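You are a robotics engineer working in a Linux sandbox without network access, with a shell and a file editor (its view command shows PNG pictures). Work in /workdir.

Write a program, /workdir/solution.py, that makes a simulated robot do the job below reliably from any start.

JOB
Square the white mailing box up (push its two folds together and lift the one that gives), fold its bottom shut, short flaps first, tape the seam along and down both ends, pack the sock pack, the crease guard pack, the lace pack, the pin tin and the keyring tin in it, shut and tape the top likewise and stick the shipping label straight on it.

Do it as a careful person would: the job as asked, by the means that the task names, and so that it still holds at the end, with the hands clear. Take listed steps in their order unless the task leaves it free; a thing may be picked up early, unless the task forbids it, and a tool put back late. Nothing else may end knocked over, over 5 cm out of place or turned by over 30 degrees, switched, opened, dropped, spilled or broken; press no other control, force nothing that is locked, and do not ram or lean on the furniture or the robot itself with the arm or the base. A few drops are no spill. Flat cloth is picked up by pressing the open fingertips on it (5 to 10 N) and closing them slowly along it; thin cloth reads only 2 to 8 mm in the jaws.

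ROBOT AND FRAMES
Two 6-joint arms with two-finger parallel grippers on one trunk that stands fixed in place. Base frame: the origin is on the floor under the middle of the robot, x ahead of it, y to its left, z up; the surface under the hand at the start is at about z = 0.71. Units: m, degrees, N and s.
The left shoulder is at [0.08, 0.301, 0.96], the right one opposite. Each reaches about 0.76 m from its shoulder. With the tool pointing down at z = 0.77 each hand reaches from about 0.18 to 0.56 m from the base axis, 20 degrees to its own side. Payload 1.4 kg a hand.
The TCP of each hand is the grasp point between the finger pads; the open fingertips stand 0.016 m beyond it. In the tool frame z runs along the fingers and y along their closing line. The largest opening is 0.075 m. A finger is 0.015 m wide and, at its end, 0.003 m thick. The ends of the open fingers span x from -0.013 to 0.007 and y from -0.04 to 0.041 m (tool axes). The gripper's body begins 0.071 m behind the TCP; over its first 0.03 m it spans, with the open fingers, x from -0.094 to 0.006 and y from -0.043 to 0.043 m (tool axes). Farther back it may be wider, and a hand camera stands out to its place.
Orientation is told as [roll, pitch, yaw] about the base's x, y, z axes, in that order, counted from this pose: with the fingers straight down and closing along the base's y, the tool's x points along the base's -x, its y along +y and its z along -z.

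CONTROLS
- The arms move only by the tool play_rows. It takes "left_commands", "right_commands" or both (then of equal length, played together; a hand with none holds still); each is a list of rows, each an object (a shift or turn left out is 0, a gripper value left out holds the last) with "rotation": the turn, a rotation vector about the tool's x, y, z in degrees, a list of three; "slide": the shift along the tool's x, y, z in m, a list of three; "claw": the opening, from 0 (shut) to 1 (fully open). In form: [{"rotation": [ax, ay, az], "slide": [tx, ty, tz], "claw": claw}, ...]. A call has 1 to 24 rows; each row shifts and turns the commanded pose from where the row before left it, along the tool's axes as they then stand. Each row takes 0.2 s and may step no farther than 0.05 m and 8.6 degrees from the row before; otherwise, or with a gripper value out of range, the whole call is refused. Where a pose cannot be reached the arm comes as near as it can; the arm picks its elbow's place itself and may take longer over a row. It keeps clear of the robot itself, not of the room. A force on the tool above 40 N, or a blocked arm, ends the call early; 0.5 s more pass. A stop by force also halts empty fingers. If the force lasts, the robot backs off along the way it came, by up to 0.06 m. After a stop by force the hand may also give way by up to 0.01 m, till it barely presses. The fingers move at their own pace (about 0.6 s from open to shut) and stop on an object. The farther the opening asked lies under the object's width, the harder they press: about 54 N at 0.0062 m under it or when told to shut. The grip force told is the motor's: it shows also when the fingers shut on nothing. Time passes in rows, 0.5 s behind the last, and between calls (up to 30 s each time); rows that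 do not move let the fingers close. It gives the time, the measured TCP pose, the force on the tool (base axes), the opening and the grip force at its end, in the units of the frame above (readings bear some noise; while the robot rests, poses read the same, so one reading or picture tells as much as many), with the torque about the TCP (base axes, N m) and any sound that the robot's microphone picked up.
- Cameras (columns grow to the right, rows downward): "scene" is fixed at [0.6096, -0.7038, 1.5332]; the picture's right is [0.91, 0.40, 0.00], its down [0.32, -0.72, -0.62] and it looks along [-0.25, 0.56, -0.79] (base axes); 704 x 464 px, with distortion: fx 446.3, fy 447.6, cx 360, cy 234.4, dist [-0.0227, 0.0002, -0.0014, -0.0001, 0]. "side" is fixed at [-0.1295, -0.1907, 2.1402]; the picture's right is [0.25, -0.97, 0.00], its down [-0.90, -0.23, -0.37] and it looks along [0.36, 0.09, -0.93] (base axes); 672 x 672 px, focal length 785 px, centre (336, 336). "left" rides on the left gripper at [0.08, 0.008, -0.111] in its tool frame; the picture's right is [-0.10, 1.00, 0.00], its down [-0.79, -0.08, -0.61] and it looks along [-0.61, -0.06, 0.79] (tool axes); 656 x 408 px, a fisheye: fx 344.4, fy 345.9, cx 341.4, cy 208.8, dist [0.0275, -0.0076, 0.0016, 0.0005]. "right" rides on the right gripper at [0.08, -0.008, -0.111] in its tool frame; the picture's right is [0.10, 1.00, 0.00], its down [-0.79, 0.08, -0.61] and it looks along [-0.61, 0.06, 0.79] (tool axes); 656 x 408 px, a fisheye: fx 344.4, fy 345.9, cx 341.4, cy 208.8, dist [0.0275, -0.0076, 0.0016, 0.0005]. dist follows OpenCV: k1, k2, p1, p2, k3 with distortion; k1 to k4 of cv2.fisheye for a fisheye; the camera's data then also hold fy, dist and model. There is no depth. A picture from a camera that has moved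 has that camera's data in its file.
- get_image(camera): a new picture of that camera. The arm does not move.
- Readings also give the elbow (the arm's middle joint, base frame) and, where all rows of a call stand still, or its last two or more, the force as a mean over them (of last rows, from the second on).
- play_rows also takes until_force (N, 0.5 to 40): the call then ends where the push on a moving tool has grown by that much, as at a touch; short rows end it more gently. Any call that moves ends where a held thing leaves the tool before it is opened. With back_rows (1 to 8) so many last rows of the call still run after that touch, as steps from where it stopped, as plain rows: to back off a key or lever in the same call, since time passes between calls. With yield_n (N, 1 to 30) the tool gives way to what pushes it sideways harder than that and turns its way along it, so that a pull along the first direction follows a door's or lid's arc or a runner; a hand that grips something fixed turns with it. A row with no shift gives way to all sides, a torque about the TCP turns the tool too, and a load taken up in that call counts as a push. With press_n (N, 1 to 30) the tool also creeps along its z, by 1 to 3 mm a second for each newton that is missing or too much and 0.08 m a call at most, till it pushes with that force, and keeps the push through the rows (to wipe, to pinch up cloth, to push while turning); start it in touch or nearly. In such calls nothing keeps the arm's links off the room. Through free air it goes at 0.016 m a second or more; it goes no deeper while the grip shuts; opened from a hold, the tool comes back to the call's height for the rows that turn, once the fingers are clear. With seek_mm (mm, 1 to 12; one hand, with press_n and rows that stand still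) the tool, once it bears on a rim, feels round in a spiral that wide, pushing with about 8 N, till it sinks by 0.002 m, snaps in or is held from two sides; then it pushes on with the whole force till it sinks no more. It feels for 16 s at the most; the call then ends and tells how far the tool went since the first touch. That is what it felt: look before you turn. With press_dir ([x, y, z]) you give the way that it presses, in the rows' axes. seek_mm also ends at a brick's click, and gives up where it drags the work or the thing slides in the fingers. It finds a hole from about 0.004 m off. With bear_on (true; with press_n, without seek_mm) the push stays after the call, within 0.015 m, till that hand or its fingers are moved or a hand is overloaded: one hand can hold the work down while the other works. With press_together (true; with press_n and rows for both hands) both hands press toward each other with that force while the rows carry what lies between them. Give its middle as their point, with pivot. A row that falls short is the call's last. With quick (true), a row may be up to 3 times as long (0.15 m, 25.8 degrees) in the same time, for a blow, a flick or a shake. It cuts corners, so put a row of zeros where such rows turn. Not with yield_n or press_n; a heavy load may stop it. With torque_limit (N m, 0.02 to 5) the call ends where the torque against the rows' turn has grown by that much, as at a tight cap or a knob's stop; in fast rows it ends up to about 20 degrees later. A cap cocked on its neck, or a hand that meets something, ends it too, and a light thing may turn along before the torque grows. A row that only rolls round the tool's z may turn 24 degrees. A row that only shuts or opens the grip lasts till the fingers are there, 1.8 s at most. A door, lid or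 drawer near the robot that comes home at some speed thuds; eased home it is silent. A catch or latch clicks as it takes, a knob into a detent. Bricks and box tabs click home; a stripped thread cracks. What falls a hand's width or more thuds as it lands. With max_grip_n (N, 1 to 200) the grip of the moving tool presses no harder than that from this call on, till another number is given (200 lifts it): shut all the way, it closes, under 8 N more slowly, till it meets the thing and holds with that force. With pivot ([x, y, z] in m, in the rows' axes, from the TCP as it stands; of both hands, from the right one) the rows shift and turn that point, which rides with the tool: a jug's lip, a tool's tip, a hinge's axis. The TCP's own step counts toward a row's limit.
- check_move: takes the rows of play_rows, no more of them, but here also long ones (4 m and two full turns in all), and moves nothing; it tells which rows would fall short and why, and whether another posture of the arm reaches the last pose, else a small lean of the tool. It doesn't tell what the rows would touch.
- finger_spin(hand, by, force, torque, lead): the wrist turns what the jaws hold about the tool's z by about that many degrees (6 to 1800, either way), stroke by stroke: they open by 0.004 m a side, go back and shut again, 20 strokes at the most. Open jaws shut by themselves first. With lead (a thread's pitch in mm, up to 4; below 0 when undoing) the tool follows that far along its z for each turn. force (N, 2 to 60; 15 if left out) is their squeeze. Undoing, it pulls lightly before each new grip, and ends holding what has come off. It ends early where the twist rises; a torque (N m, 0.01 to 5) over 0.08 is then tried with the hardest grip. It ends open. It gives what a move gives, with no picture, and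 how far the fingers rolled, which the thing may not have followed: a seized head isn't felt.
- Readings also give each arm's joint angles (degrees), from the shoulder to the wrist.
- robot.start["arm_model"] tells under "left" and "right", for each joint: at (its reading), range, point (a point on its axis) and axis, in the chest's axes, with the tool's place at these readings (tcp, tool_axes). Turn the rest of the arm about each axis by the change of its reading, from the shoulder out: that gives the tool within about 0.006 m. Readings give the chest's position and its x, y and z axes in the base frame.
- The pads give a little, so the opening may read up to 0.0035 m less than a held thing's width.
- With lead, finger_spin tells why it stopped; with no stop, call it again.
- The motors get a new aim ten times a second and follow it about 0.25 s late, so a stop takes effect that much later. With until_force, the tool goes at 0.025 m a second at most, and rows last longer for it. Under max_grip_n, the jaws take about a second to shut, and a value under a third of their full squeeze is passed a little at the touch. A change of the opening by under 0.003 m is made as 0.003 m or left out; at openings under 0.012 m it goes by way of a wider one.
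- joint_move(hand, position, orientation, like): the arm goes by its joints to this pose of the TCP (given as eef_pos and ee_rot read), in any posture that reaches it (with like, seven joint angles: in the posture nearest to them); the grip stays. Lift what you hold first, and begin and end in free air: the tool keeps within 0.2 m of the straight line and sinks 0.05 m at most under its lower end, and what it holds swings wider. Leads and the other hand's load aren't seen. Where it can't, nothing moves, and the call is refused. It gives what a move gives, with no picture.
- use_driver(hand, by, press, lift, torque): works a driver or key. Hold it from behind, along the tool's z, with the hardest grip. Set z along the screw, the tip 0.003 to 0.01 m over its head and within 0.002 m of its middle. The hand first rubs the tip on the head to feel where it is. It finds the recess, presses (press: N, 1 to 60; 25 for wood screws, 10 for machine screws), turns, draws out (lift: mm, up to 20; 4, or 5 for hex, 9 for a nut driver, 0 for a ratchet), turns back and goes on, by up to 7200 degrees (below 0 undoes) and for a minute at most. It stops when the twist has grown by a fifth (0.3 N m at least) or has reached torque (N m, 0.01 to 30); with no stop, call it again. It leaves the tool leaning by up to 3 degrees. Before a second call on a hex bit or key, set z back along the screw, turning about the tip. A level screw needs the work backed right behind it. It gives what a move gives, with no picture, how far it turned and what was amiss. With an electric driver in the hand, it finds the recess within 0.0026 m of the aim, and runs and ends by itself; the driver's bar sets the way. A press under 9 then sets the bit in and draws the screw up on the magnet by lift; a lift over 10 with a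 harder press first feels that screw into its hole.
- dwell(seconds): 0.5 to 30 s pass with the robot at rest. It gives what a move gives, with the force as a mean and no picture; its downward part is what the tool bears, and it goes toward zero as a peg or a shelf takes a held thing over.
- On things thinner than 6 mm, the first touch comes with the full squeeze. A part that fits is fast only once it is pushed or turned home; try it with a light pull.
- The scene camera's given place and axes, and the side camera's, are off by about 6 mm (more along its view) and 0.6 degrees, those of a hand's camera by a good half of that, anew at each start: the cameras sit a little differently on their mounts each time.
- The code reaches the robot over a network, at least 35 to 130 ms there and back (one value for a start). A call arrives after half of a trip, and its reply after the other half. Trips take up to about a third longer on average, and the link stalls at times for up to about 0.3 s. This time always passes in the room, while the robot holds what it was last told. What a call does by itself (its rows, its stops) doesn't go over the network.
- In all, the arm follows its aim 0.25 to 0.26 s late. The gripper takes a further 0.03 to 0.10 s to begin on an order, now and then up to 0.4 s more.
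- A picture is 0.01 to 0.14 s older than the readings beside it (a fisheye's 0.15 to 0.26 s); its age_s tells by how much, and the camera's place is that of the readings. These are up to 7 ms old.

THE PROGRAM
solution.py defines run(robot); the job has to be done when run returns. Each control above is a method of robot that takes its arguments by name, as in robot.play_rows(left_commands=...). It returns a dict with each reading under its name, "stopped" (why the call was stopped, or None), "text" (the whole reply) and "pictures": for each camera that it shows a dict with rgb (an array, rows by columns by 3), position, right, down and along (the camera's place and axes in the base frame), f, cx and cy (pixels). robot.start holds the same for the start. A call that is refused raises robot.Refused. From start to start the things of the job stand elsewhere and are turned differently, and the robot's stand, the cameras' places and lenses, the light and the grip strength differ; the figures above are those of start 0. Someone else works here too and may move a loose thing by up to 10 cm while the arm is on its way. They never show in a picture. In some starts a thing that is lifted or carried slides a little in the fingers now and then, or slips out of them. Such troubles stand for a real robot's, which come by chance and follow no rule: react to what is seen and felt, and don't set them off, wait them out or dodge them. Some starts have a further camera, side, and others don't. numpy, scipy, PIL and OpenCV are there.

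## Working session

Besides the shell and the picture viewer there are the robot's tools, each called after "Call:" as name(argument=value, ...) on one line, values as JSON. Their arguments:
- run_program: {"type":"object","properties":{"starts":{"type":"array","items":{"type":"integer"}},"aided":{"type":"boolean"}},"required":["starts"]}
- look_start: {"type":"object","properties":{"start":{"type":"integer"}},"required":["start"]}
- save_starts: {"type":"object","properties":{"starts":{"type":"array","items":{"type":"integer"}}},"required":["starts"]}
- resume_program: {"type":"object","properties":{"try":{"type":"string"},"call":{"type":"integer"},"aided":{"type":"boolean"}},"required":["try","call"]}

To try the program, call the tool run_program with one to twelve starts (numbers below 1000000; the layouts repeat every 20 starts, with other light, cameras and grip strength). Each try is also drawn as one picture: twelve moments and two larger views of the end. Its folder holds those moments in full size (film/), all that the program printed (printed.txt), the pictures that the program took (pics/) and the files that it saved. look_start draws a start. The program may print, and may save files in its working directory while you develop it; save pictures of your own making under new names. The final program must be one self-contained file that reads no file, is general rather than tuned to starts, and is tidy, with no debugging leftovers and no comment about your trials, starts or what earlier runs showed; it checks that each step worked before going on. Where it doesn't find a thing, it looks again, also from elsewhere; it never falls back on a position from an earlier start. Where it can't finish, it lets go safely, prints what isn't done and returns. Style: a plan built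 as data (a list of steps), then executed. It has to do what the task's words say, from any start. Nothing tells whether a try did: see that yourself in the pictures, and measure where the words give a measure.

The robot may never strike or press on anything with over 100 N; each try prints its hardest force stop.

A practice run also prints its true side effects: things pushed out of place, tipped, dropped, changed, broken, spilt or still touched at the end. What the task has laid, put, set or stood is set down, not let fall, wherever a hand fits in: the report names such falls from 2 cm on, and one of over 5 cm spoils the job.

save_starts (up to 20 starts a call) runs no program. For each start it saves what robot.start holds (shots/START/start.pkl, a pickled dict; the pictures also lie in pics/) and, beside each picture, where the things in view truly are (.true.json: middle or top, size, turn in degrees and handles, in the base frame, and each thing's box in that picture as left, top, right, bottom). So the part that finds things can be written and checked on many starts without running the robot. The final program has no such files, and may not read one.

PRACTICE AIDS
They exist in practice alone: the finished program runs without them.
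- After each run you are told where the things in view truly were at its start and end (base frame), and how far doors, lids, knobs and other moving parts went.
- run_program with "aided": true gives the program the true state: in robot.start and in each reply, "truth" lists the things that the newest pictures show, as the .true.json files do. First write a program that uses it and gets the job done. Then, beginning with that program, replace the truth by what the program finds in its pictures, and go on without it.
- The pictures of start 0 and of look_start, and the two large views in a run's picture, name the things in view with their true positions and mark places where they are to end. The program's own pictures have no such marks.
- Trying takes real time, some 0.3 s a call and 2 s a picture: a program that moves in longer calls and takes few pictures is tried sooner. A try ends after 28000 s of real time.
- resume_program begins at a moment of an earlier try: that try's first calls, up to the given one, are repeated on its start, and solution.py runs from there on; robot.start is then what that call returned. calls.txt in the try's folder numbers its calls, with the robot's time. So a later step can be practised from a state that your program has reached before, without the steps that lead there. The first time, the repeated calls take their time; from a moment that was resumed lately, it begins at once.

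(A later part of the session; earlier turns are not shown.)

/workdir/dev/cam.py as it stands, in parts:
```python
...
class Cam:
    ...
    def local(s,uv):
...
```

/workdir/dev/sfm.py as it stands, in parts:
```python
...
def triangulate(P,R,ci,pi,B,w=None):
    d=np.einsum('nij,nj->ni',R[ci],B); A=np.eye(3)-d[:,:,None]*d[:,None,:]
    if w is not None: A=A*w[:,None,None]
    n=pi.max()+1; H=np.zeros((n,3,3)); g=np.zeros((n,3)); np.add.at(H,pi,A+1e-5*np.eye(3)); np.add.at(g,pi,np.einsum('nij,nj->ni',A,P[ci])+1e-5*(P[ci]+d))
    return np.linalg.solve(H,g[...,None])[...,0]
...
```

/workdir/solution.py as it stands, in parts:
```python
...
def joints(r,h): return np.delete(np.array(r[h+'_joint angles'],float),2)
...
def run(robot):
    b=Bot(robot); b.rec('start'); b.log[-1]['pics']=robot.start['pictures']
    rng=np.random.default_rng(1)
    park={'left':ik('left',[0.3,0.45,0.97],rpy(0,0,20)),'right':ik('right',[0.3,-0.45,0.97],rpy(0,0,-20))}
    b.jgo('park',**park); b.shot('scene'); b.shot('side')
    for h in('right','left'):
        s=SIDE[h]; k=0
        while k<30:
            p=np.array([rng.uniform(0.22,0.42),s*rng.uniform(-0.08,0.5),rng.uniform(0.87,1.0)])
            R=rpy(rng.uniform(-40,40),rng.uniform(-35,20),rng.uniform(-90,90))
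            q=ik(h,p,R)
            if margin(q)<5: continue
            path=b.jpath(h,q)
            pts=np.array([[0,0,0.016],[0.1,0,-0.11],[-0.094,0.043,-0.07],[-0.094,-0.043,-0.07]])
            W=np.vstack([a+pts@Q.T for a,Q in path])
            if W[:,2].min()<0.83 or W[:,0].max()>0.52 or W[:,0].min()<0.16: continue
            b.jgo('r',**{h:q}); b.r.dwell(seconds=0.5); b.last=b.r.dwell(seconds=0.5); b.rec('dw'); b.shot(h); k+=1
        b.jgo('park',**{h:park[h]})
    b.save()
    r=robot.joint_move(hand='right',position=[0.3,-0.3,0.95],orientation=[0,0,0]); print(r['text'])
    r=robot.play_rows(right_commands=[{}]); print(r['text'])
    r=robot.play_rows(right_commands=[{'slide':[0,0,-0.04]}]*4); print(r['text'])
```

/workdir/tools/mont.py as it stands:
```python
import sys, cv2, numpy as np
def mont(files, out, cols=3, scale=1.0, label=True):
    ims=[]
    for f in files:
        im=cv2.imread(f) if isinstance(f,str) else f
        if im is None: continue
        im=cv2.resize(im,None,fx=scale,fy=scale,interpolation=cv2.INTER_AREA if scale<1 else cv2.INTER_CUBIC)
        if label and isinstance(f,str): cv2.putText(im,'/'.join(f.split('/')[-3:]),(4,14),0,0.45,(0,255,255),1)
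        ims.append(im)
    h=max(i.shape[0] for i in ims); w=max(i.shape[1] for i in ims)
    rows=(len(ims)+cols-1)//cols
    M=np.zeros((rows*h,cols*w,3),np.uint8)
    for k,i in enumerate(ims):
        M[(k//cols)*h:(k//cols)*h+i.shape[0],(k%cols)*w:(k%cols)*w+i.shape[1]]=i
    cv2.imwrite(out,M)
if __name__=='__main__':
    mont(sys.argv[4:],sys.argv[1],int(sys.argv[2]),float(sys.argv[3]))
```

View /workdir/view/a.png

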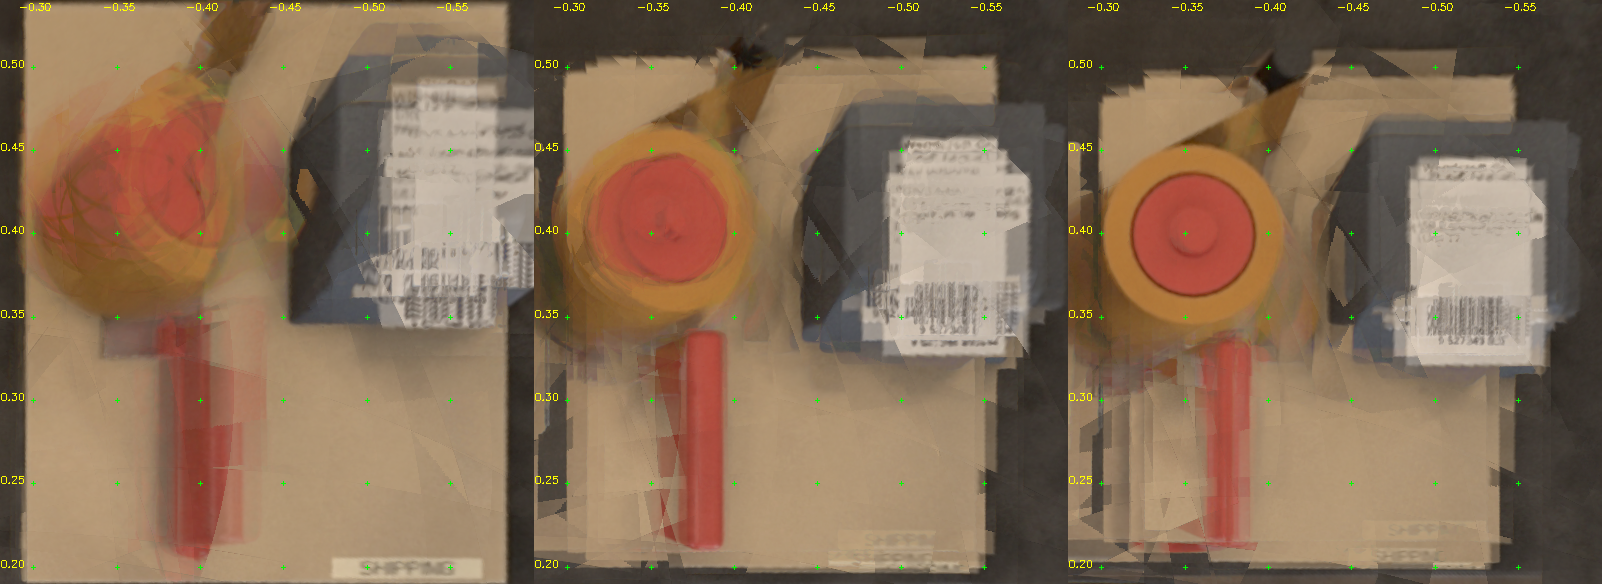

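```bash
cd /workdir
mkdir -p src; cat > src/10_kinematics.py <<'E'
import numpy as np
import cv2
import scipy.sparse as sparse
from scipy.optimize import least_squares
from scipy.sparse.csgraph import connected_components
from scipy.spatial.transform import Rotation

cv2.setNumThreads(1)

# ---------------------------------------------------------------- geometry (m, degrees)

TABLE = 0.71
X, Y, Z = np.eye(3)
HANDS = ('left', 'right')
SIDE = {'left': 1.0, 'right': -1.0}
OTHER = {'left': 'right', 'right': 'left'}


class Failed(Exception):
    """A step did not reach its aim."""


def vec(*values):
    return np.array(values, float)


def unit(v):
    return v / np.linalg.norm(v, axis=-1, keepdims=True)


def sin(angle):
    return np.sin(np.radians(angle))


def cos(angle):
    return np.cos(np.radians(angle))


def heading(v):
    return np.degrees(np.arctan2(v[1], v[0]))


def wrap(angle, period=360.0):
    return (angle + period / 2) % period - period / 2


def rx(a):
    c, s = cos(a), sin(a)
    return np.array([[1, 0, 0], [0, c, -s], [0, s, c]])


def ry(a):
    c, s = cos(a), sin(a)
    return np.array([[c, 0, s], [0, 1, 0], [-s, 0, c]])


def rz(a):
    c, s = cos(a), sin(a)
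    return np.array([[c, -s, 0], [s, c, 0], [0, 0, 1]])


def turn(rotation_vector):
    return cv2.Rodrigues(np.radians(np.asarray(rotation_vector, float)))[0]


def turn_vector(R):
    return Rotation.from_matrix(R).as_rotvec(degrees=True)


def cross(a, b):
    return a[..., [1, 2, 0]] * b[..., [2, 0, 1]] - a[..., [2, 0, 1]] * b[..., [1, 2, 0]]


class Pose:
    """A place p and axes R; `a @ b` chains poses, `a(points)` carries points."""

    def __init__(self, p=(0, 0, 0), R=np.eye(3)):
        self.p, self.R = np.array(p, float), R

    def __matmul__(self, other):
        return Pose(self.p + self.R @ other.p, self.R @ other.R)

    def __call__(self, points):
        return np.asarray(points) @ self.R.T + self.p

    def inverse(self):
        return Pose(-self.p @ self.R, self.R.T)

    def shifted(self, by):
        return Pose(self.p + by, self.R)

    def turned(self, R, about):
        return Pose(about + R @ (self.p - about), R @ self.R)

    def toward(self, other, share):
        return Pose(self.p + share * (other.p - self.p), self.R @ turn(share * turn_vector(self.R.T @ other.R)))

    def gap(self, other):
        angle = np.degrees(np.arccos(np.clip((np.sum(self.R * other.R) - 1) / 2, -1, 1)))
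        return np.linalg.norm(self.p - other.p), angle


def tool_axes(roll=0.0, pitch=0.0, yaw=0.0):
    return rz(yaw) @ ry(pitch) @ rx(roll) @ np.diag([-1.0, 1.0, -1.0])


def axes_from(z, x):
    """Tool axes with the fingers along z and the camera on the side of x."""
    z = unit(np.asarray(z, float))
    y = unit(cross(z, np.asarray(x, float)))
    return np.column_stack([cross(y, z), y, z])


# ---------------------------------------------------------------- the arms

JOINT_LOW = vec(-148, -88, 16, -87, 3, -117)
JOINT_HIGH = vec(173, 118, 174, 87, 177, 117)
STIFFNESS = np.radians(vec(80, 80, 80, 10, 10, 10))
DEAD_BAND = vec(0.25, 0.95, 0.85, 0.7, 0.8, 0.55)
FLEX = vec(0.03, 0.05, 0.03, 0.47, 0.7, 0.5)
BACKLASH = vec(0.16, 0.05, 0.02, 0.02, 0.08, 0.05)
FLANGE_TO_TCP = vec(0.1663, 0, -0.044)
FLANGE_TO_TOOL = np.array([[0, 0, 1.0], [0, 1, 0], [-1, 0, 0]])


def shoulder(hand):
    return vec(0.06, 0.3 * SIDE[hand], 0.96)


def chain(hand, q):
    """The tool's pose, and a point on each joint's axis and that axis."""
    s = SIDE[hand]
    base = rz(-s * q[0])
    upper = base @ ry(q[1])
    fore = base @ ry(q[1] + q[2] - 90)
    wrist = base @ ry(q[1] + q[2] + q[3] - 90)
    neck = wrist @ rz(s * (q[4] - 90))
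    flange = neck @ rx(-s * q[5])
    points = np.cumsum([shoulder(hand), 0.02 * base[:, 0], 0.264 * upper[:, 2], fore @ [0.245, 0, 0.06],
                        0.074 * wrist[:, 0], np.zeros(3)], axis=0)
    axes = np.array([-s * Z, base[:, 1], base[:, 1], base[:, 1], s * wrist[:, 2], -s * neck[:, 0]])
    return Pose(points[5] + flange @ FLANGE_TO_TCP, flange @ FLANGE_TO_TOOL), points, axes


def forward(hand, q):
    return chain(hand, q)[0]


def inverse(hand, pose):
    """Joint angles for a tool pose; out of reach they lie beyond the joints' limits."""
    s = SIDE[hand]
    flange = pose.R @ FLANGE_TO_TOOL.T
    centre = pose.p - flange @ FLANGE_TO_TCP - shoulder(hand)
    yaw = heading(centre)
    M = rz(-yaw) @ flange
    swing = np.degrees(np.arcsin(np.clip(M[1, 0], -1, 1)))
    pitch = wrap(heading((M[0, 0], -M[2, 0])) - 60) + 60
    out = np.hypot(centre[0], centre[1]) - 0.02 - 0.074 * cos(pitch)
    up = centre[2] + 0.074 * sin(pitch)
    upper, fore = 0.264, np.hypot(0.245, 0.06)
    c = (out ** 2 + up ** 2 - upper ** 2 - fore ** 2) / (2 * upper * fore)
    bend = np.degrees(np.arccos(max(c, -1)) if c <= 1 else -np.arccosh(c))
    lean = heading((up, out)) - heading((upper + fore * cos(bend), fore * sin(bend)))
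    elbow = bend + heading((0.245, 0.06))
    return vec(-s * yaw, lean, elbow, pitch - lean - elbow + 90, 90 + s * swing, -s * heading((M[2, 2] * 0 + M[1, 1], -M[1, 2])))


def joint_margin(q):
    return min(np.min(q - JOINT_LOW), np.min(JOINT_HIGH - q))


def joint_torques(hand, q, forces):
    """Torques of forces (base axes) at points (tool axes) about the six joints."""
    tool, points, axes = chain(hand, q)
    return sum((np.sum(cross(tool(at) - points, force) * axes, axis=1) for at, force in forces), np.zeros(6))


def own_weight_torques(hand, q):
    tool, points, axes = chain(hand, q)
    centres = np.vstack([(points[1:4] + points[2:5]) / 2, points[4] + 0.04 * tool.R[:, 2], tool((-0.029, 0, -0.09))])
    weights = np.triu(np.ones((6, 6)))[:, 1:] * vec(11.8, 9.8, 3.9, 3.4, 5.9)
    levers = weights @ centres - weights.sum(axis=1)[:, None] * points
    return np.sum(cross(levers, -Z) * axes, axis=1)


class Arm:
    """What is known of one arm: its calibration, its readings, its last command and its load."""

    def __init__(self, hand, reply):
        self.hand = hand
        self.offsets = np.zeros(6)
        self.base = Pose()
        self.mount = None
        self.carried = []
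        self.pushing = []
        self.trim = np.zeros(6)
        self.slide = np.zeros(6)
        self.read(reply)
        self.aim = self.reading
        self.goal = self.q

    def read(self, reply):
        self.reading = Pose(reply[self.hand + '_eef_pos'], tool_axes(*reply[self.hand + '_ee_rot']))
        self.q = np.delete(np.array(reply[self.hand + '_joint angles'], float), 2)
        self.width = reply[self.hand + '_width']
        self.force = np.array(reply[self.hand + '_ft_force'])

    def load(self, q):
        """Joint torques from what the hand carries and from what it pushes on."""
        return joint_torques(self.hand, q, self.carried + [(at, -force) for at, force in self.pushing])

    def sag(self, q):
        return FLEX * (own_weight_torques(self.hand, q) + self.load(q))

    def link_angles(self):
        return self.q + self.sag(self.q) - BACKLASH * self.slide

    def pose_at(self, q):
        return self.base @ forward(self.hand, q + self.offsets + self.sag(q))

    @property
    def pose(self):
        return self.base @ forward(self.hand, self.link_angles() + self.offsets)

    def solve(self, pose):
        q = inverse(self.hand, self.base.inverse() @ pose) - self.offsets
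        return q - self.sag(q)
E
sed -i 's/M\[2, 2\] \* 0 + M\[1, 1\]/M[1, 1]/' src/10_kinematics.py
cat > src/20_cameras.py <<'E'


# ---------------------------------------------------------------- cameras

GRIPPER_OUTLINE = {
    'left': [(238, 160), (256, 170), (260, 330), (415, 315), (410, 160), (426, 145), (500, 215), (575, 305),
             (540, 408), (140, 408), (108, 315), (170, 240)],
    'right': [(255, 145), (272, 160), (268, 305), (410, 322), (408, 170), (424, 165), (490, 230), (552, 315),
              (530, 408), (150, 408), (112, 305), (180, 225)]}


class View:
    """A picture with its camera's lens and pose."""

    def __init__(self, name, data):
        self.name = name
        self.rgb = np.ascontiguousarray(data['rgb'])
        u, _, vt = np.linalg.svd(np.column_stack([data['right'], data['down'], data['along']]))
        self.pose = Pose(data['position'], u @ vt)
        self.focal = vec(data['f'], data.get('fy', data['f']))
        self.centre = vec(data['cx'], data['cy'])
        self.dist = np.array(data.get('dist', np.zeros(5)), float)
        self.fisheye = data.get('model') == 'fisheye'
        self.size = vec(*self.rgb.shape[1::-1])

    def pixels(self, local):
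        x, y, z = local[..., 0], local[..., 1], local[..., 2]
        k = self.dist
        if self.fisheye:
            r = np.hypot(x, y) + 1e-9
            t = np.arctan2(r, z)
            t2 = np.minimum(t * t, 2.5)
            gain = t * (1 + t2 * (k[0] + t2 * (k[1] + t2 * (k[2] + t2 * k[3])))) / r
            u, v = x * gain, y * gain
        else:
            z = np.maximum(z, 1e-3)
            x, y = x / z, y / z
            r2 = np.minimum(x * x + y * y, 2.5)
            gain = 1 + r2 * (k[0] + r2 * (k[1] + r2 * k[4]))
            u = x * gain + 2 * k[2] * x * y + k[3] * (r2 + 2 * x * x)
            v = y * gain + k[2] * (r2 + 2 * y * y) + 2 * k[3] * x * y
        return np.stack([u, v], axis=-1) * self.focal + self.centre

    def project(self, points):
        return self.pixels((np.asarray(points) - self.pose.p) @ self.pose.R)

    def bearings(self, pixels):
        """Unit rays through pixels, in the camera's axes."""
        want = (np.asarray(pixels, float) - self.centre) / self.focal
        guess = want.copy()
        for _ in range(8):
            r = np.linalg.norm(guess, axis=-1, keepdims=True) + 1e-9
            rays = np.concatenate([guess * np.sin(r) / r, np.cos(r)] if self.fisheye else [guess, np.ones_like(r)], axis=-1)
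            guess = guess + want - (self.pixels(rays) - self.centre) / self.focal
        return unit(rays)

    def on_level(self, pixels, height):
        rays = self.bearings(pixels) @ self.pose.R.T
        return self.pose.p + rays * ((height - self.pose.p[2]) / rays[..., 2:])

    def open_mask(self):
        """255 where the camera's own gripper does not cover the picture."""
        mask = np.full(self.rgb.shape[:2], 255, np.uint8)
        if self.name in GRIPPER_OUTLINE:
            cv2.fillPoly(mask, [np.array(GRIPPER_OUTLINE[self.name], np.int32)], 0)
        return mask


def sample(image, pixels):
    """Bilinear values of an image at an array of pixels; zero outside it."""
    flat = np.asarray(pixels, np.float32).reshape(-1, 2)
    padded = np.concatenate([flat, np.zeros((-len(flat) % 256 or 256, 2), np.float32)]).reshape(-1, 256, 2)
    values = cv2.remap(image, np.clip(padded, -9, 9999), None, cv2.INTER_LINEAR)
    return values.reshape((-1,) + image.shape[2:])[:len(flat)].reshape(np.shape(pixels)[:-1] + image.shape[2:])


# ---------------------------------------------------------------- self-calibration from pictures of the room

# Per arm: joint offsets, camera shift and turn on its mount, base shift and tilt.
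ARM_SPREAD = vec(0.7, 0.4, 0.5, 2, 2, 2, 0.004, 0.004, 0.004, 0.25, 0.25, 0.25, 0.01, 0.003, 0.003, 0.15, 0.3)
ARM_TYPICAL = vec(0, 0.3, 0.2, *np.zeros(13), -0.85)


def features(view):
    grey = cv2.cvtColor(view.rgb, cv2.COLOR_RGB2GRAY)
    grey = (255 * (grey / 255.0) ** 0.7).astype(np.uint8)
    points, marks = cv2.SIFT_create(1000, contrastThreshold=0.02).detectAndCompute(grey, view.open_mask())
    if len(points) < 2:
        return np.zeros((0, 3)), np.zeros((0, 128), np.float32)
    return view.bearings(np.array([p.pt for p in points]) - 0.25), np.sqrt(marks / marks.sum(axis=1, keepdims=True))


def match(a, b, pose_a, pose_b):
    """Indices of features of two pictures that show the same points."""
    nothing = np.zeros(0, int), np.zeros(0, int)
    if min(len(a[0]), len(b[0])) < 12:
        return nothing
    alike = a[1] @ b[1].T
    i, j = np.arange(len(alike)), alike.argmax(axis=1)
    best, mutual = alike[i, j], alike.argmax(axis=0)[j] == i
    alike[i, j] = 0
    normals = unit(cross(pose_b.p - pose_a.p, a[0] @ pose_a.R.T) + 1e-9)
    keep = mutual & (1 - best < 0.64 * (1 - alike.max(axis=1)))
    keep &= np.abs(np.sum(normals * (b[0][j] @ pose_b.R.T), axis=1)) < 0.2
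    i, j = i[keep], j[keep]
    if len(i) < 12:
        return nothing
    _, good = cv2.findEssentialMat(a[0][i, :2] / a[0][i, 2:], b[0][j, :2] / b[0][j, 2:], np.eye(3), cv2.RANSAC, 0.99, 0.004, 200)
    if good is None or good.sum() < 10:
        return nothing
    return i[good.ravel() > 0], j[good.ravel() > 0]


def link_features(views):
    """For each sighting of a point seen three times or more: its picture, its point and its bearing."""
    found = [features(view) for view in views]
    first = np.cumsum([0] + [len(f[0]) for f in found])
    pairs = [np.array(match(found[a], found[b], views[a].pose, views[b].pose)) + [[first[a]], [first[b]]]
             for a in range(len(views)) for b in range(a)]
    i, j = np.hstack(pairs)
    point = connected_components(sparse.coo_matrix((np.ones(len(i)), (i, j)), shape=(first[-1],) * 2), directed=False)[1]
    picture = np.repeat(np.arange(len(views)), np.diff(first))
    keep = np.bincount(point)[point] >= 3
    return picture[keep], np.unique(point[keep], return_inverse=True)[1], np.vstack([f[0] for f in found])[keep]


def skew(v):
    return np.swapaxes(cross(v[:, None, :], np.eye(3)[None]), 1, 2)


def totals(index, values):
    out = np.zeros((index.max() + 1,) + values.shape[1:])
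    np.add.at(out, index, values)
    return out


def bundle_adjust(model, count, picture, point, bearing):
    """Fit `count` parameters to the sightings. model(x) gives camera places, axes and further residuals."""
    x = np.zeros(count)
    places, axes, _ = model(x)
    rays = np.einsum('nij,nj->ni', axes[picture], bearing)
    across = np.eye(3) - rays[:, :, None] * rays[:, None, :]
    world = np.linalg.solve(totals(point, across + 1e-5 * np.eye(3)), totals(
        point, np.einsum('nij,nj->ni', across, places[picture]) + 1e-5 * (places[picture] + rays))[..., None])[..., 0]
    rows = np.broadcast_to(picture[:, None, None] * 6 + np.arange(6)[:, None], (len(point), 6, 3)).ravel()
    columns = np.broadcast_to(point[:, None, None] * 3 + np.arange(3), (len(point), 6, 3)).ravel()
    shape = (6 * len(places), 3 * len(world))
    for step in range(20):
        places, axes, extra = model(x)
        if step % 5 == 0:
            nudged = [model(x + 1e-3 * e) for e in np.eye(count)]
            slope = np.column_stack([np.hstack([p - places, np.radians(turn_vector(R @ axes.transpose(0, 2, 1)))]).ravel()
                                     for p, R, _ in nudged]) / 1e-3
            extra_slope = np.column_stack([e - extra for _, _, e in nudged]) / 1e-3
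        offset = world[point] - places[picture]
        distance = np.linalg.norm(offset, axis=1)
        toward = offset / distance[:, None]
        rays = np.einsum('nij,nj->ni', axes[picture], bearing)
        miss = (toward - rays) * 345
        size = np.linalg.norm(miss, axis=1)
        scale = max(1.0, 30 * 0.7 ** step)
        root = (0.5 / np.hypot(scale, size))[:, None, None]
        by_point = root * (np.eye(3) - toward[:, :, None] * toward[:, None, :]) * (345 / distance)[:, None, None]
        by_camera = np.concatenate([-by_point, root * skew(rays) * 345], axis=2).transpose(0, 2, 1)
        miss = root * miss[..., None]
        normal = totals(point, by_point @ by_point)
        normal += np.eye(3) * (1 + np.trace(normal, axis1=1, axis2=2) * (1e-3 if step < 8 else 1e-5))[:, None, None]
        freedom = np.linalg.inv(normal)
        pull = totals(point, by_point @ miss)
        coupling = by_camera @ by_point
        W = sparse.csr_matrix((coupling.ravel(), (rows, columns)), shape)
        reduced = sparse.csr_matrix(((coupling @ freedom[point]).ravel(), (rows, columns)), shape)
        own, drive = np.zeros((len(places), 6, 6)), np.zeros((len(places), 6, 1))
        np.add.at(own, picture, by_camera @ by_camera.transpose(0, 2, 1))
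        np.add.at(drive, picture, by_camera @ miss)
        S = (sparse.block_diag(list(own)) - reduced @ W.T).toarray()
        change = -np.linalg.solve(slope.T @ S @ slope + extra_slope.T @ extra_slope,
                                  slope.T @ (drive.ravel() - reduced @ pull.ravel()) + extra_slope.T @ extra)
        world -= (freedom @ (pull + (W.T @ (slope @ change)).reshape(-1, 3, 1)))[..., 0]
        x += change
    return x, size < 2, world


def calibrate(arms, shots):
    """Fit both arms' offsets, bases and camera mounts to `shots`: (view, link angles, pose read) each."""
    views = [view for view, _, _ in shots]
    told = {}
    for hand in HANDS:
        mounts = [reading.inverse() @ view.pose for view, _, reading in shots if view.name == hand]
        told[hand] = Pose(np.mean([m.p for m in mounts], axis=0), Rotation.from_matrix([m.R for m in mounts]).mean().as_matrix())

    def unpack(x):
        parts = {}
        for hand, v in zip(HANDS, x.reshape(2, -1) * ARM_SPREAD + ARM_TYPICAL):
            base = Pose().turned(turn((*v[15:], 0)), shoulder(hand)).shifted(v[12:15])
            parts[hand] = v[:6], base, Pose(told[hand].p + v[6:9], turn(v[9:12]) @ told[hand].R)
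        return parts

    def model(x):
        parts = unpack(x)
        tools = [parts[view.name][1] @ forward(view.name, q + parts[view.name][0]) for view, q, _ in shots]
        cameras = [tool @ parts[view.name][2] for tool, view in zip(tools, views)]
        astray = [(tool.p - reading.p) / 0.01 for tool, (_, _, reading) in zip(tools, shots)]
        return np.array([c.p for c in cameras]), np.array([c.R for c in cameras]), np.concatenate([x, *astray])

    picture, point, bearing = link_features(views)
    if len(picture) < 300:
        raise Failed('the hand cameras show too little to calibrate the arms')
    x, fits, _ = bundle_adjust(model, 2 * len(ARM_SPREAD), picture, point, bearing)
    for hand, (offsets, base, mount) in unpack(x).items():
        arms[hand].offsets, arms[hand].base, arms[hand].mount = offsets, base, mount
    for view, place, axes in zip(views, *model(x)[:2]):
        view.pose = Pose(place, axes)
    return fits
E
cat > dev/t1.py <<'E'
import sys,pickle,time,glob
for f in sorted(glob.glob('/workdir/src/[12]*.py')): exec(open(f).read())
np.set_printoptions(precision=3,suppress=True,linewidth=200)
rng=np.random.default_rng(0)
for s in (0,11,17):
    L=pickle.load(open(f'/workdir/runs/003_start{s}/log.pkl','rb')); P,R,Xw,en,cnt=pickle.load(open(f'/workdir/dev/true{s}.pkl','rb'))
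    shots=[];k=0;ks=[]
    for i,d in enumerate(L):
        for n,p in d.get('pics',{}).items():
            if i==0 and n in('scene','side'): continue
            if n in HANDS and cnt[k]>70:
                a=Arm(n,d); a.slide=np.clip((inverse(n,Pose(*d['cmd'][n]))-a.q)/0.3,-1,1); shots.append((View(n,p),a.link_angles(),a.reading)); ks.append(k)
            k+=1
    for rep in range(2):
        sel=np.concatenate([rng.choice([i for i,x in enumerate(shots) if x[0].name==h],9,replace=False) for h in HANDS])
        arms={h:Arm(h,L[0]) for h in HANDS}; import copy
        t=time.time(); fits=calibrate(arms,[(copy.copy(shots[i][0]),)+shots[i][1:] for i in sel]); t=time.time()-t
        C=[arms[v.name].base@forward(v.name,q+arms[v.name].offsets)@arms[v.name].mount for v,q,_ in shots]
        A=np.array([c.p for c in C]);B=P[ks]; G=Rotation.align_vectors(B-B.mean(0),A-A.mean(0))[0]
        e=G.apply(A-A.mean(0))+B.mean(0)-B; er=np.array([turn_vector(G.as_matrix()@c.R@R[k].T) for c,k in zip(C,ks)])
        print(s,'t',round(t,1),len(fits),fits.mean().round(2),'gauge',G.as_rotvec(degrees=True),(B.mean(0)-A.mean(0))*1000,'rms',e.std(0)*1000,np.sqrt((er**2).mean(0)))
E
export OMP_NUM_THREADS=1 OPENBLAS_NUM_THREADS=1; python3 dev/t1.py
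```

```text
0 t 2.2 2445 0.9 gauge [-0.073 -0.191  0.041] [ 0.746 -0.13  -1.262] rms [1.015 0.846 0.684] [0.094 0.096 0.087]
0 t 2.1 2951 0.93 gauge [-0.04  -0.374  0.036] [ 0.234  0.161 -1.218] rms [0.754 0.806 0.527] [0.113 0.124 0.104]
11 t 2.3 2666 0.91 gauge [-0.053 -0.441 -0.117] [-1.181 -0.22   0.123] rms [0.891 1.    0.526] [0.133 0.284 0.177]
11 t 2.4 1920 0.88 gauge [-0.171 -0.203 -0.262] [-1.547 -0.127  1.25 ] rms [0.91  1.496 0.84 ] [0.192 0.203 0.219]
17 t 1.9 1554 0.91 gauge [ 0.008  0.193 -0.121] [ 1.724 -0.326 -0.225] rms [0.861 1.272 0.753] [0.178 0.206 0.268]
17 t 2.1 1647 0.88 gauge [ 0.135  0.018 -0.053] [ 2.83  -1.375  0.742] rms [0.979 1.324 1.015] [0.23  0.332 0.331]
```

```bash
cd /workdir; cat > src/30_body.py <<'E'


# ---------------------------------------------------------------- moving and looking

def straight(start, end, step=0.03, swing=6.0):
    """Poses along a straight line, without the first."""
    distance, angle = start.gap(end)
    count = max(1, int(np.ceil(max(distance / step, angle / swing))))
    return [start.toward(end, i / count) for i in range(1, count + 1)]


def stretched(path, count):
    """A path of joint angles spread over `count` rows, without its first point."""
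    path = np.array(path)
    at = np.linspace(0, len(path) - 1, count + 1)[1:]
    return np.column_stack([np.interp(at, np.arange(len(path)), column) for column in path.T])


class Body:
    """Both arms and all cameras. Poses given to it are true poses; it allows for friction and load."""

    def __init__(self, robot):
        self.robot = robot
        self.arms = {hand: Arm(hand, robot.start) for hand in HANDS}
        self.fixed = {name: View(name, data).pose for name, data in robot.start['pictures'].items() if name not in HANDS}
        self.interrupted = None

    def call(self, control, **arguments):
        reply = getattr(self.robot, control)(**arguments)
        for arm in self.arms.values():
            arm.read(reply)
        return reply

    def pose(self, hand):
        return self.arms[hand].pose

    def goal(self, hand):
        return self.arms[hand].pose_at(self.arms[hand].goal)

    def commands(self, hand, goals):
        """Motor angles that bring the joints to `goals`, one after the other."""
        arm, out = self.arms[hand], []
        for q in goals:
            arm.slide = np.clip(arm.slide + (q - arm.goal) / 0.3, -1, 1)
            arm.goal = q
            out.append(np.clip(q + DEAD_BAND * arm.slide - arm.load(q) / STIFFNESS + arm.trim, JOINT_LOW, JOINT_HIGH))
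        return out

    def play(self, goals, claw=None, rest=0, **options):
        """Run joint goals, a row each, on one or both arms. False if the robot cut the move short."""
        count = max(len(path) for path in goals.values())
        aims = {}
        for hand, path in goals.items():
            path = stretched([self.arms[hand].goal, *path], count)
            aims[hand] = [self.arms[hand].aim] + [forward(hand, q) for q in self.commands(hand, path)]
        rows = {hand: [] for hand in goals}
        for i in range(count):
            gaps = [a[i].gap(a[i + 1]) for a in aims.values()]
            parts = max(1, *(int(np.ceil(max(distance / 0.048, angle / 8.4))) for distance, angle in gaps))
            for hand, a in aims.items():
                between = [a[i].toward(a[i + 1], k / parts) for k in range(parts)] + [a[i + 1]]
                for before, after in zip(between, between[1:]):
                    change = before.inverse() @ after
                    rows[hand].append({'slide': change.p.tolist(), 'rotation': turn_vector(change.R).tolist()})
        for hand in goals:
            rows[hand] += [{} for _ in range(rest)]
            self.arms[hand].aim = aims[hand][-1]
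            if claw is not None:
                rows[hand][0]['claw'] = float(np.clip(claw / 0.075, 0, 1))
        for first in range(0, len(rows[hand]), 24):
            reply = self.call('play_rows', **{h + '_commands': r[first:first + 24] for h, r in rows.items()}, **options)
            short = [f'{key}: {value}' for key, value in reply.items() if 'out of reach' in key or 'short' in key]
            if reply['stopped'] or short:
                self.interrupted = reply['stopped'] or short[0]
                for hand in goals:
                    self.take_up(hand)
                return False
        return True

    def take_up(self, hand):
        """Make the robot's commanded pose known again after it changed it by itself."""
        arm = self.arms[hand]
        reply = self.call('dwell', seconds=0.5)
        arm.aim, arm.goal, arm.trim, arm.slide = arm.reading, arm.q, np.zeros(6), np.zeros(6)
        try:
            self.call('joint_move', hand=hand, position=list(reply[hand + '_eef_pos']),
                      orientation=list(reply[hand + '_ee_rot']), like=list(reply[hand + '_joint angles']))
        except self.robot.Refused:
            pass

    def joint_path(self, hand, poses):
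        goals = [self.arms[hand].solve(pose) for pose in poses]
        if min(joint_margin(q) for q in goals) < -1.5:
            raise Failed(f'the {hand} hand cannot reach where it has to go')
        return goals

    def follow(self, paths, **options):
        """Run tool poses, a row each."""
        return self.play({hand: self.joint_path(hand, poses) for hand, poses in paths.items()}, **options)

    def move(self, targets, step=0.03, swing=6.0, **options):
        """Straight lines to the targets."""
        return self.follow({hand: straight(self.goal(hand), pose, step, swing) for hand, pose in targets.items()}, **options)

    def swing(self, targets, **options):
        """To the targets with every joint turning evenly."""
        paths = {}
        for hand, pose in targets.items():
            start, end = self.arms[hand].goal, self.joint_path(hand, [pose])[0]
            paths[hand] = stretched([start, end], max(1, int(np.ceil(np.max(np.abs(end - start) / vec(5, 4, 4, 7, 7, 7))))))
        return self.play(paths, **options)

    def settle(self, hands, within=0.0015, tries=4):
        """Correct the commands until the joints stand at their goals. True if they do."""
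        self.play({hand: [self.arms[hand].goal] for hand in hands}, rest=1)
        for _ in range(tries):
            off = {}
            for hand in hands:
                arm = self.arms[hand]
                distance, angle = forward(hand, arm.goal).gap(arm.reading)
                if distance > within or angle > 400 * within:
                    miss = np.clip(arm.goal - arm.q, -6, 6)
                    fix = np.abs(miss) > 0.15
                    arm.trim = arm.trim + 0.85 * miss * fix
                    arm.slide = np.where(fix, np.sign(miss), arm.slide)
                    off[hand] = [arm.goal]
            if not off:
                return True
            self.play(off, rest=2)
        return False

    def grip(self, hands, width, force=200):
        self.play({hand: [self.arms[hand].goal] for hand in hands}, claw=width, rest=4, max_grip_n=force)

    def look(self, name):
        view = View(name, self.robot.get_image(camera=name)['pictures'][name])
        if name in self.fixed:
            view.pose = self.fixed[name]
        elif self.arms[name].mount is not None:
            view.pose = self.pose(name) @ self.arms[name].mount
        return view


def placed(hand, x, y, z, roll=0.0, pitch=0.0, yaw=0.0):
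    """A pose given for the left hand, mirrored for the right one."""
    s = SIDE[hand]
    return Pose((x, s * y, z), tool_axes(s * roll, pitch, s * yaw))


OUTER_VIEWS = [(0.30, 0.42, 0.98, 0, 0, 0), (0.38, 0.44, 0.91, 0, 10, -55), (0.33, 0.50, 0.97, -40, -15, -35),
               (0.40, 0.36, 0.90, 10, 8, 25), (0.33, 0.36, 1.08, 0, -45, -25)]
INNER_VIEWS = [(0.30, 0.10, 0.98, 0, 0, 0), (0.33, 0.04, 0.92, -15, 0, -85), (0.32, 0.16, 1.03, 35, -25, 10),
               (0.36, 0.08, 0.90, 20, 5, 35), (0.28, 0.16, 0.93, -55, -25, 10)]
REST = (0.27, 0.45, 0.99, 0, -5, -15)


def survey(body):
    """Photograph the table from many postures and calibrate the arms by it. Gives the pictures."""
    shots = []
    body.swing({hand: placed(hand, *REST) for hand in HANDS}, claw=0.075)
    for inner in HANDS:
        for near, far in zip(INNER_VIEWS, OUTER_VIEWS):
            body.swing({inner: placed(inner, *near), OTHER[inner]: placed(OTHER[inner], *far)}, rest=5)
            for hand, arm in body.arms.items():
                shots.append((body.look(hand), arm.link_angles(), arm.reading))
        body.swing({hand: placed(hand, *REST) for hand in HANDS})
    calibrate(body.arms, shots)
    return [view for view, _, _ in shots]
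E
cat > dev/hooks.py <<'E'

# ================= DEV ONLY
import os,sys,pickle,time,glob,json,traceback
np.set_printoptions(precision=3,suppress=True,linewidth=200)
class Spy:
    def __init__(s,robot): s.r=robot; s.start=robot.start; s.Refused=robot.Refused; s.last=robot.start; s.truth={}; s.n=0; s.note(robot.start); s.known=None; s.trace=[]
    def note(s,r):
        for t in r.get('truth') or []: s.truth[t['name'].replace('white mailing ','')]=t
    def __getattr__(s,name):
        f=getattr(s.r,name)
        def g(**kw):
            r=f(**kw); s.note(r); s.n+=1
            if 'time' in r: s.last=r
            ex={k:v for k,v in r.items() if not(k.endswith(('_eef_pos','_ee_rot','_ft_force','_ft_torque','_width','_grip_force','_joint angles','_elbow','_mean force')) or k in('stopped','text','time','truth','pictures','chest position','chest axes','taken') or 'allow a turn' in k)}
            if ex or r.get('stopped'): print('  !!',r.get('time'),name,ex,r.get('stopped'))
            return r
        return g
def state_key(r): return '/workdir/state/%s.pkl'%('_'.join('%.3f'%v for v in [*r['left_eef_pos'],*r['right_eef_pos']])+'_t%.0f'%r['time'])
def save_state(body,extra,tag):
    body.call('dwell',seconds=0.5); spy=body.robot; os.makedirs('/workdir/state',exist_ok=True); body.robot=None
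    pickle.dump((body,extra,tag,spy.n,{h:spy.last[h+'_eef_pos'] for h in HANDS},spy.last['time']),open(state_key(spy.last),'wb')); body.robot=spy
    print('== STATE',tag,'call',spy.n,'time',spy.last['time'],flush=True)
def load_state(spy):
    best=None
    for f in glob.glob('/workdir/state/*.pkl'):
        v=os.path.basename(f)[:-4].split('_'); dt=abs(float(v[-1][1:])-spy.start['time'])
        d=np.abs(np.array(v[:6],float)-np.r_[spy.start['left_eef_pos'],spy.start['right_eef_pos']]).max()
        if dt<40 and d<0.004 and(best is None or d+dt*1e-3<best[0]): best=(d+dt*1e-3,f)
    body,extra,tag,n,_,_=pickle.load(open(best[1],'rb')); body.robot=spy; spy.n=n
    for a in body.arms.values(): a.read(spy.start)
    print('== RESUMED',tag,best); return body,extra,tag
def tell(body,tag='',hands=HANDS):
    for h in hands:
        a=body.arms[h]; g=body.goal(h); p=a.pose
        print('  ',tag,h[0],'at',p.p,'err mm',((p.p-g.p)*1000).round(1),'deg',turn_vector(p.R@g.R.T).round(1),'dq',(a.q-a.goal).round(1),'F',a.force,'w',a.width)
def box_truth(body,tag=''):
    T=body.robot.truth; b=T.get('box',{})
    print('  ',tag,'t',body.robot.last['time'],'box',b.get('centre'),b.get('yaw'),b.get('tilt'),' '.join('%s:%.0f'%(''.join(w[0] for w in n.split()[1:]),t['now']) for n,t in sorted(T.items(),key=lambda x:x[0].split()[::-1]) if 'now' in t))
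E
cat > tools/build.py <<'E'
import sys,glob
parts=[open(f).read() for f in sorted(glob.glob('/workdir/src/*.py'))]
for f in sys.argv[1:]: parts.append(open('/workdir/dev/'+f).read())
open('/workdir/solution.py','w').write(''.join(parts)); compile(''.join(parts),'s','exec')
E
cat > dev/x1.py <<'E'
def run(robot):
    spy=Spy(robot); body=Body(spy)
    views=survey(body)
    pickle.dump(views+[body.look(n) for n in body.fixed],open('views.pkl','wb'))
    for h,a in body.arms.items(): print(h,a.offsets,a.base.p,turn_vector(a.base.R),a.mount.p)
    body.settle(HANDS); tell(body)
    save_state(body,{},'surveyed')
    # accuracy and stiffness
    for p in ([0.3,-0.24,0.85],[0.36,-0.2,0.80],[0.25,-0.275,0.76]):
        body.move({'right':Pose(p,tool_axes())},claw=0,rest=2); tell(body,'moved',['right']); body.settle(['right']); tell(body,'settled',['right'])
    for z in (0.74,0.733,0.729,0.726,0.723,0.72,0.715,0.71,0.70):
        body.move({'right':Pose([0.25,-0.275,z],tool_axes())},rest=2); tell(body,'z %.3f'%z,['right'])
    body.move({'right':Pose([0.25,-0.275,0.727],tool_axes())},rest=2)
    for f in ([0,0,-10],[0,0,-20],[4,0,-20],[-4,0,-20],[0,4,-20],[0,-4,-20]):
        a=body.arms['right']; a.pushing=[(vec(0,0,0.016),np.array(f,float))]; body.play({'right':[a.goal]},rest=3); tell(body,str(f),['right']); print(spy.last['right_ft_torque'],(inverse('right',a.aim)-a.q).round(1))
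    a.pushing=[]; body.move({'right':Pose([0.3,-0.3,0.9],tool_axes())}); box_truth(body)
E
python3 - <<'E'
import glob
for f in sorted(glob.glob('/workdir/src/*.py')): exec(open(f).read())
np.set_printoptions(precision=0,suppress=True)
for v in OUTER_VIEWS+INNER_VIEWS+[REST]:
    p=placed('left',*v); q=inverse('left',p); print(v,q,round(joint_margin(q)),(p((0.1,0,-0.11))*1000),(p((-0.094,0,-0.07))*1000))
E
python3 tools/build.py hooks.py x1.py
```

```text
(0.3, 0.42, 0.98, 0, 0, 0) [-23.   8.  96.  76.  90. -23.] 11 [ 200.  420. 1090.] [ 394.  420. 1050.]
(0.38, 0.44, 0.91, 0, 10, -55) [-13.  25.  93.  66.  99. -67.] 21 [ 334.  505. 1036.] [440. 354. 963.]
(0.33, 0.5, 0.97, -40, -15, -35) [-40.  57.  34. 127.  69. -87.] -40 [ 274.  626. 1026.] [ 419.  493. 1046.]
(0.4, 0.36, 0.9, 10, 8, 25) [-9. 38. 75. 78. 97. 16.] 9 [ 332.  307. 1021.] [498. 392. 955.]
(0.33, 0.36, 1.08, 0, -45, -25) [-27. -18. 103.  63.  56. -42.] 24 [ 195.  423. 1087.] [ 345.  353. 1196.]
(0.3, 0.1, 0.98, 0, 0, 0) [35. 17. 86. 78. 90. 35.] 9 [ 200.  100. 1090.] [ 394.  100. 1050.]
(0.33, 0.04, 0.92, -15, 0, -85) [ 43.  42.  62.  86.  79. -43.] 1 [ 350.  142. 1026.] [356. -52. 988.]
(0.32, 0.16, 1.03, 35, -25, 10) [ 42.  23.  71. 104. 129.  67.] -17 [ 204.   76. 1069.] [ 387.  131. 1122.]
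(0.36, 0.08, 0.9, 20, 5, 35) [32. 49. 57. 94. 93. 66.] -7 [ 307.   -3. 1012.] [455. 117. 957.]
(0.28, 0.16, 0.93, -55, -25, 10) [  2. -21. 151.  12.  41.  16.] 23 [149. 228. 945.] [ 337.  228. 1006.]
(0.27, 0.45, 0.99, 0, -5, -15) [-31.   0. 101.  75.  86. -46.] 12 [ 165.  478. 1091.] [ 355.  427. 1068.]
```

```bash
cd /workdir; python3 - <<'E'
import re
s=open('src/30_body.py').read()
a=s.index('OUTER_VIEWS =');b=s.index('REST =')
s=s[:a]+'''OUTER_VIEWS = [(0.30, 0.42, 0.98, 0, 0, 0), (0.38, 0.44, 0.91, 0, 10, -55), (0.31, 0.34, 0.93, -40, -15, -30),
               (0.39, 0.36, 0.90, 10, 8, 25), (0.33, 0.36, 1.08, 0, -45, -25)]
INNER_VIEWS = [(0.30, 0.10, 0.98, 0, 0, 0), (0.33, 0.05, 0.91, -5, 0, -85), (0.33, 0.24, 0.98, 35, -25, 10),
               (0.35, 0.10, 0.90, 5, 0, 35), (0.30, 0.12, 0.95, -35, -10, 10)]
'''+s[b:]
open('src/30_body.py','w').write(s)
import glob
for f in sorted(glob.glob('/workdir/src/*.py')): exec(open(f).read())
np.set_printoptions(precision=0,suppress=True)
for v in OUTER_VIEWS+INNER_VIEWS+[REST]:
    p=placed('left',*v); q=inverse('left',p); print(v,q,round(joint_margin(q)),(p((0.1,0,-0.11))*1000),(p((-0.094,0,-0.07))*1000))
E
python3 tools/build.py hooks.py x1.py
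```

```text
(0.3, 0.42, 0.98, 0, 0, 0) [-23.   8.  96.  76.  90. -23.] 11 [ 200.  420. 1090.] [ 394.  420. 1050.]
(0.38, 0.44, 0.91, 0, 10, -55) [-13.  25.  93.  66.  99. -67.] 21 [ 334.  505. 1036.] [440. 354. 963.]
(0.31, 0.34, 0.93, -40, -15, -30) [-22.  24.  96.  88.  57. -66.] -1 [243. 460. 986.] [ 399.  341. 1006.]
(0.39, 0.36, 0.9, 10, 8, 25) [-9. 35. 79. 76. 97. 16.] 11 [ 322.  307. 1021.] [488. 392. 955.]
(0.33, 0.36, 1.08, 0, -45, -25) [-27. -18. 103.  63.  56. -42.] 24 [ 195.  423. 1087.] [ 345.  353. 1196.]
(0.3, 0.1, 0.98, 0, 0, 0) [35. 17. 86. 78. 90. 35.] 9 [ 200.  100. 1090.] [ 394.  100. 1050.]
(0.33, 0.05, 0.91, -5, 0, -85) [ 45.  33.  78.  72.  86. -40.] 15 [ 331.  150. 1020.] [344. -43. 980.]
(0.33, 0.24, 0.98, 35, -25, 10) [ 30.  11.  98.  79. 131.  51.] 8 [ 214.  156. 1019.] [ 397.  211. 1072.]
(0.35, 0.1, 0.9, 5, 0, 35) [29. 28. 89. 68. 92. 64.] 19 [ 274.   35. 1010.] [430. 149. 970.]
(0.3, 0.12, 0.95, -35, -10, 10) [ 19.  -9. 127.  35.  64.  32.] 47 [ 177.  162. 1021.] [ 374.  174. 1023.]
(0.27, 0.45, 0.99, 0, -5, -15) [-31.   0. 101.  75.  86. -46.] 12 [ 165.  478. 1091.] [ 355.  427. 1068.]
```

Call:
run_program(starts=[0], aided=true)

```text
start 0: the program crashed; ended at 57 s after 35 calls; force stops 0; side effects: none; picture: runs/004_start0/film.png
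truly, at the start (base frame, m): white mailing box middle [0.335, 0.035, 0.712], turned -90.0 degrees; sock pack middle [0.445, 0.37, 0.735], turned -90.0 degrees; white mailing box inside top [0.29, 0.035, 0.798], turned -90.0 degrees; crease guard pack middle [0.35, 0.375, 0.733], turned -90.0 degrees; lace pack middle [0.26, 0.38, 0.729], turned -90.0 degrees; pin tin middle [0.405, 0.25, 0.729], turned -90.0 degrees; keyring tin middle [0.29, 0.255, 0.727], turned -90.0 degrees; shipping label middle [0.37, -0.512, 0.791], turned -90.0 degrees; prize board middle [0.35, 0.325, 0.713], turned -90.0 degrees; white mailing box back bottom flap middle [0.241, -0.135, 0.722], turned to 0.0 degrees (shut 90.0, open 0.0); white mailing box front bottom flap middle [0.241, 0.035, 0.712], turned to 0.0 degrees (shut 90.0, open 0.0); white mailing box left bottom flap middle [0.245, 0.07, 0.719], turned to 0.0 degrees (shut 90.0, open 0.0); white mailing box back wall middle [0.335, -0.135, 0.722], turned to 178.0 degrees (shut 90.0, open 0.0); white mailing box left wall middle [0.335, 0.07, 0.719], turned to 2.0 degrees (shut 90.0, open 0.0); white mailing box right bottom flap middle [0.245, -0.17, 0.715], turned to -0.0 degrees (shut 90.0, open 0.0); white mailing box right wall middle [0.335, -0.17, 0.715], turned to 2.0 degrees (shut 90.0, open 0.0)
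truly, at the end (base frame, m): white mailing box middle [0.335, 0.035, 0.712], turned -90.0 degrees; sock pack middle [0.445, 0.37, 0.735], turned -90.0 degrees; white mailing box inside top [0.29, 0.035, 0.798], turned -90.0 degrees; crease guard pack middle [0.35, 0.375, 0.733], turned -90.0 degrees; lace pack middle [0.26, 0.38, 0.729], turned -90.0 degrees; pin tin middle [0.405, 0.25, 0.729], turned -90.0 degrees; keyring tin middle [0.29, 0.255, 0.727], turned -90.0 degrees; shipping label middle [0.37, -0.512, 0.791], turned -90.0 degrees; label feeder middle [0.396, -0.512, 0.753], turned -90.0 degrees; red tape gun middle [0.363, -0.365, 0.745], turned 0.0 degrees; tan work board middle [0.365, -0.44, 0.713], turned -90.0 degrees; prize board middle [0.35, 0.325, 0.713], turned -90.0 degrees; red t-shirt middle [0.474, 0.629, 0.75], its own corners (two of the hem, then the upper outer ends) [[0.555, 0.584, 0.716], [0.387, 0.559, 0.726], [0.41, 0.616, 0.715], [0.51, 0.629, 0.715]], the middle of its top edge [0.387, 0.689, 0.72], 19% lying open; white mailing box right bottom flap middle [0.245, -0.17, 0.715], turned to -0.0 degrees (shut 90.0, open 0.0); white mailing box right wall middle [0.335, -0.17, 0.715], turned to 2.0 degrees (shut 90.0, open 0.0); white mailing box back bottom flap middle [0.241, -0.135, 0.722], turned to 0.0 degrees (shut 90.0, open 0.0)
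truly, parts that move: white mailing box back bottom flap turns from 90 (shut) to 0 (open) degrees: 0 at the start, 0 to 0 on the way, 0 at the end; white mailing box front bottom flap turns from 90 (shut) to 0 (open) degrees: 0 at the start, 0 to 0 on the way, 0 at the end; white mailing box left bottom flap turns from 90 (shut) to 0 (open) degrees: 0 at the start, 0 to 0 on the way, 0 at the end; white mailing box back wall turns from 90 (shut) to 0 (open) degrees: 178 at the start, 178 to 178 on the way, 178 at the end; white mailing box left wall turns from 90 (shut) to 0 (open) degrees: 2 at the start, 2 to 2 on the way, 2 at the end; white mailing box right bottom flap turns from 90 (shut) to 0 (open) degrees: -0 at the start, -0 to -0 on the way, -0 at the end; white mailing box right wall turns from 90 (shut) to 0 (open) degrees: 2 at the start, 2 to 2 on the way, 2 at the end; white mailing box left top flap turns from 90 (shut) to 0 (open) degrees: 0 at the start, 0 to 0 on the way, 0 at the end
Traceback (most recent call last):
  File "solution.py", line 651, in run
    pickle.dump(views+[body.look(n) for n in body.fixed],open('views.pkl','wb'))
    ~~~~~~~~~~~^^^^^^^^^^^^^^^^^^^^^^^^^^^^^^^^^^^^^^^^^^^^^^^^^^^^^^^^^^^^^^^^^
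_pickle.PicklingError: Can't pickle <class '<run_path>.View'>: import of module '<run_path>' failed
```

```bash
cd /workdir; cat $(ls -d runs/*|tail -1)/printed.txt | cut -c1-220
```

```text
Traceback (most recent call last):
  File "solution.py", line 651, in run
    pickle.dump(views+[body.look(n) for n in body.fixed],open('views.pkl','wb'))
    ~~~~~~~~~~~^^^^^^^^^^^^^^^^^^^^^^^^^^^^^^^^^^^^^^^^^^^^^^^^^^^^^^^^^^^^^^^^^
_pickle.PicklingError: Can't pickle <class '<run_path>.View'>: import of module '<run_path>' failed
```

```bash
cd /workdir; python3 - <<'E'
s=open('dev/hooks.py').read()
s=s.replace("class Spy:",'''_G=globals()
class _P(pickle.Pickler):
    def persistent_id(s,o):
        if isinstance(o,type) and _G.get(o.__name__) is o and o.__module__==_P.__module__: return o.__name__
class _U(pickle.Unpickler):
    def persistent_load(s,n): return _G[n]
def pdump(o,f):
    with open(f,'wb') as h: _P(h).dump(o)
def pload(f):
    with open(f,'rb') as h: return _U(h).load()
class Spy:''')
s=s.replace("pickle.dump((body,extra,tag,spy.n,{h:spy.last[h+'_eef_pos'] for h in HANDS},spy.last['time']),open(state_key(spy.last),'wb'))","pdump((body,extra,tag,spy.n,{h:spy.last[h+'_eef_pos'] for h in HANDS},spy.last['time']),state_key(spy.last))")
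s=s.replace("pickle.load(open(best[1],'rb'))","pload(best[1])")
open('dev/hooks.py','w').write(s)
s=open('dev/x1.py').read().replace("pickle.dump(views+[body.look(n) for n in body.fixed],open('views.pkl','wb'))","pdump(views+[body.look(n) for n in body.fixed],'views.pkl')")
open('dev/x1.py','w').write(s)
s=open('src/30_body.py').read().replace("(0.31, 0.34, 0.93, -40, -15, -30)","(0.30, 0.32, 0.92, -40, -15, -30)")
open('src/30_body.py','w').write(s)
E
cat > dev/env.py <<'E'
import glob,os
os.environ['OPENBLAS_NUM_THREADS']='1'
for _f in sorted(glob.glob('/workdir/src/*.py'))+['/workdir/dev/hooks.py']: exec(compile(open(_f).read(),_f,'exec'))
sys.path.insert(0,'/workdir/tools')
from mont import mont
E
python3 tools/build.py hooks.py x1.py; cat > tools/p <<'E'
#!/bin/bash
# print latest run's output
d=$(ls -d /workdir/runs/*|tail -1); n=$(basename $d | cut -d_ -f1)
for x in /workdir/runs/${n}_*; do echo "# $x"; cut -c1-${W:-230} $x/printed.txt; done
E
chmod +x tools/p; python3 -c "
exec(open('dev/env.py').read()); pdump(Pose(),'/tmp/x.pkl'); print(pload('/tmp/x.pkl').p)"
```

```text
[0. 0. 0.]
```

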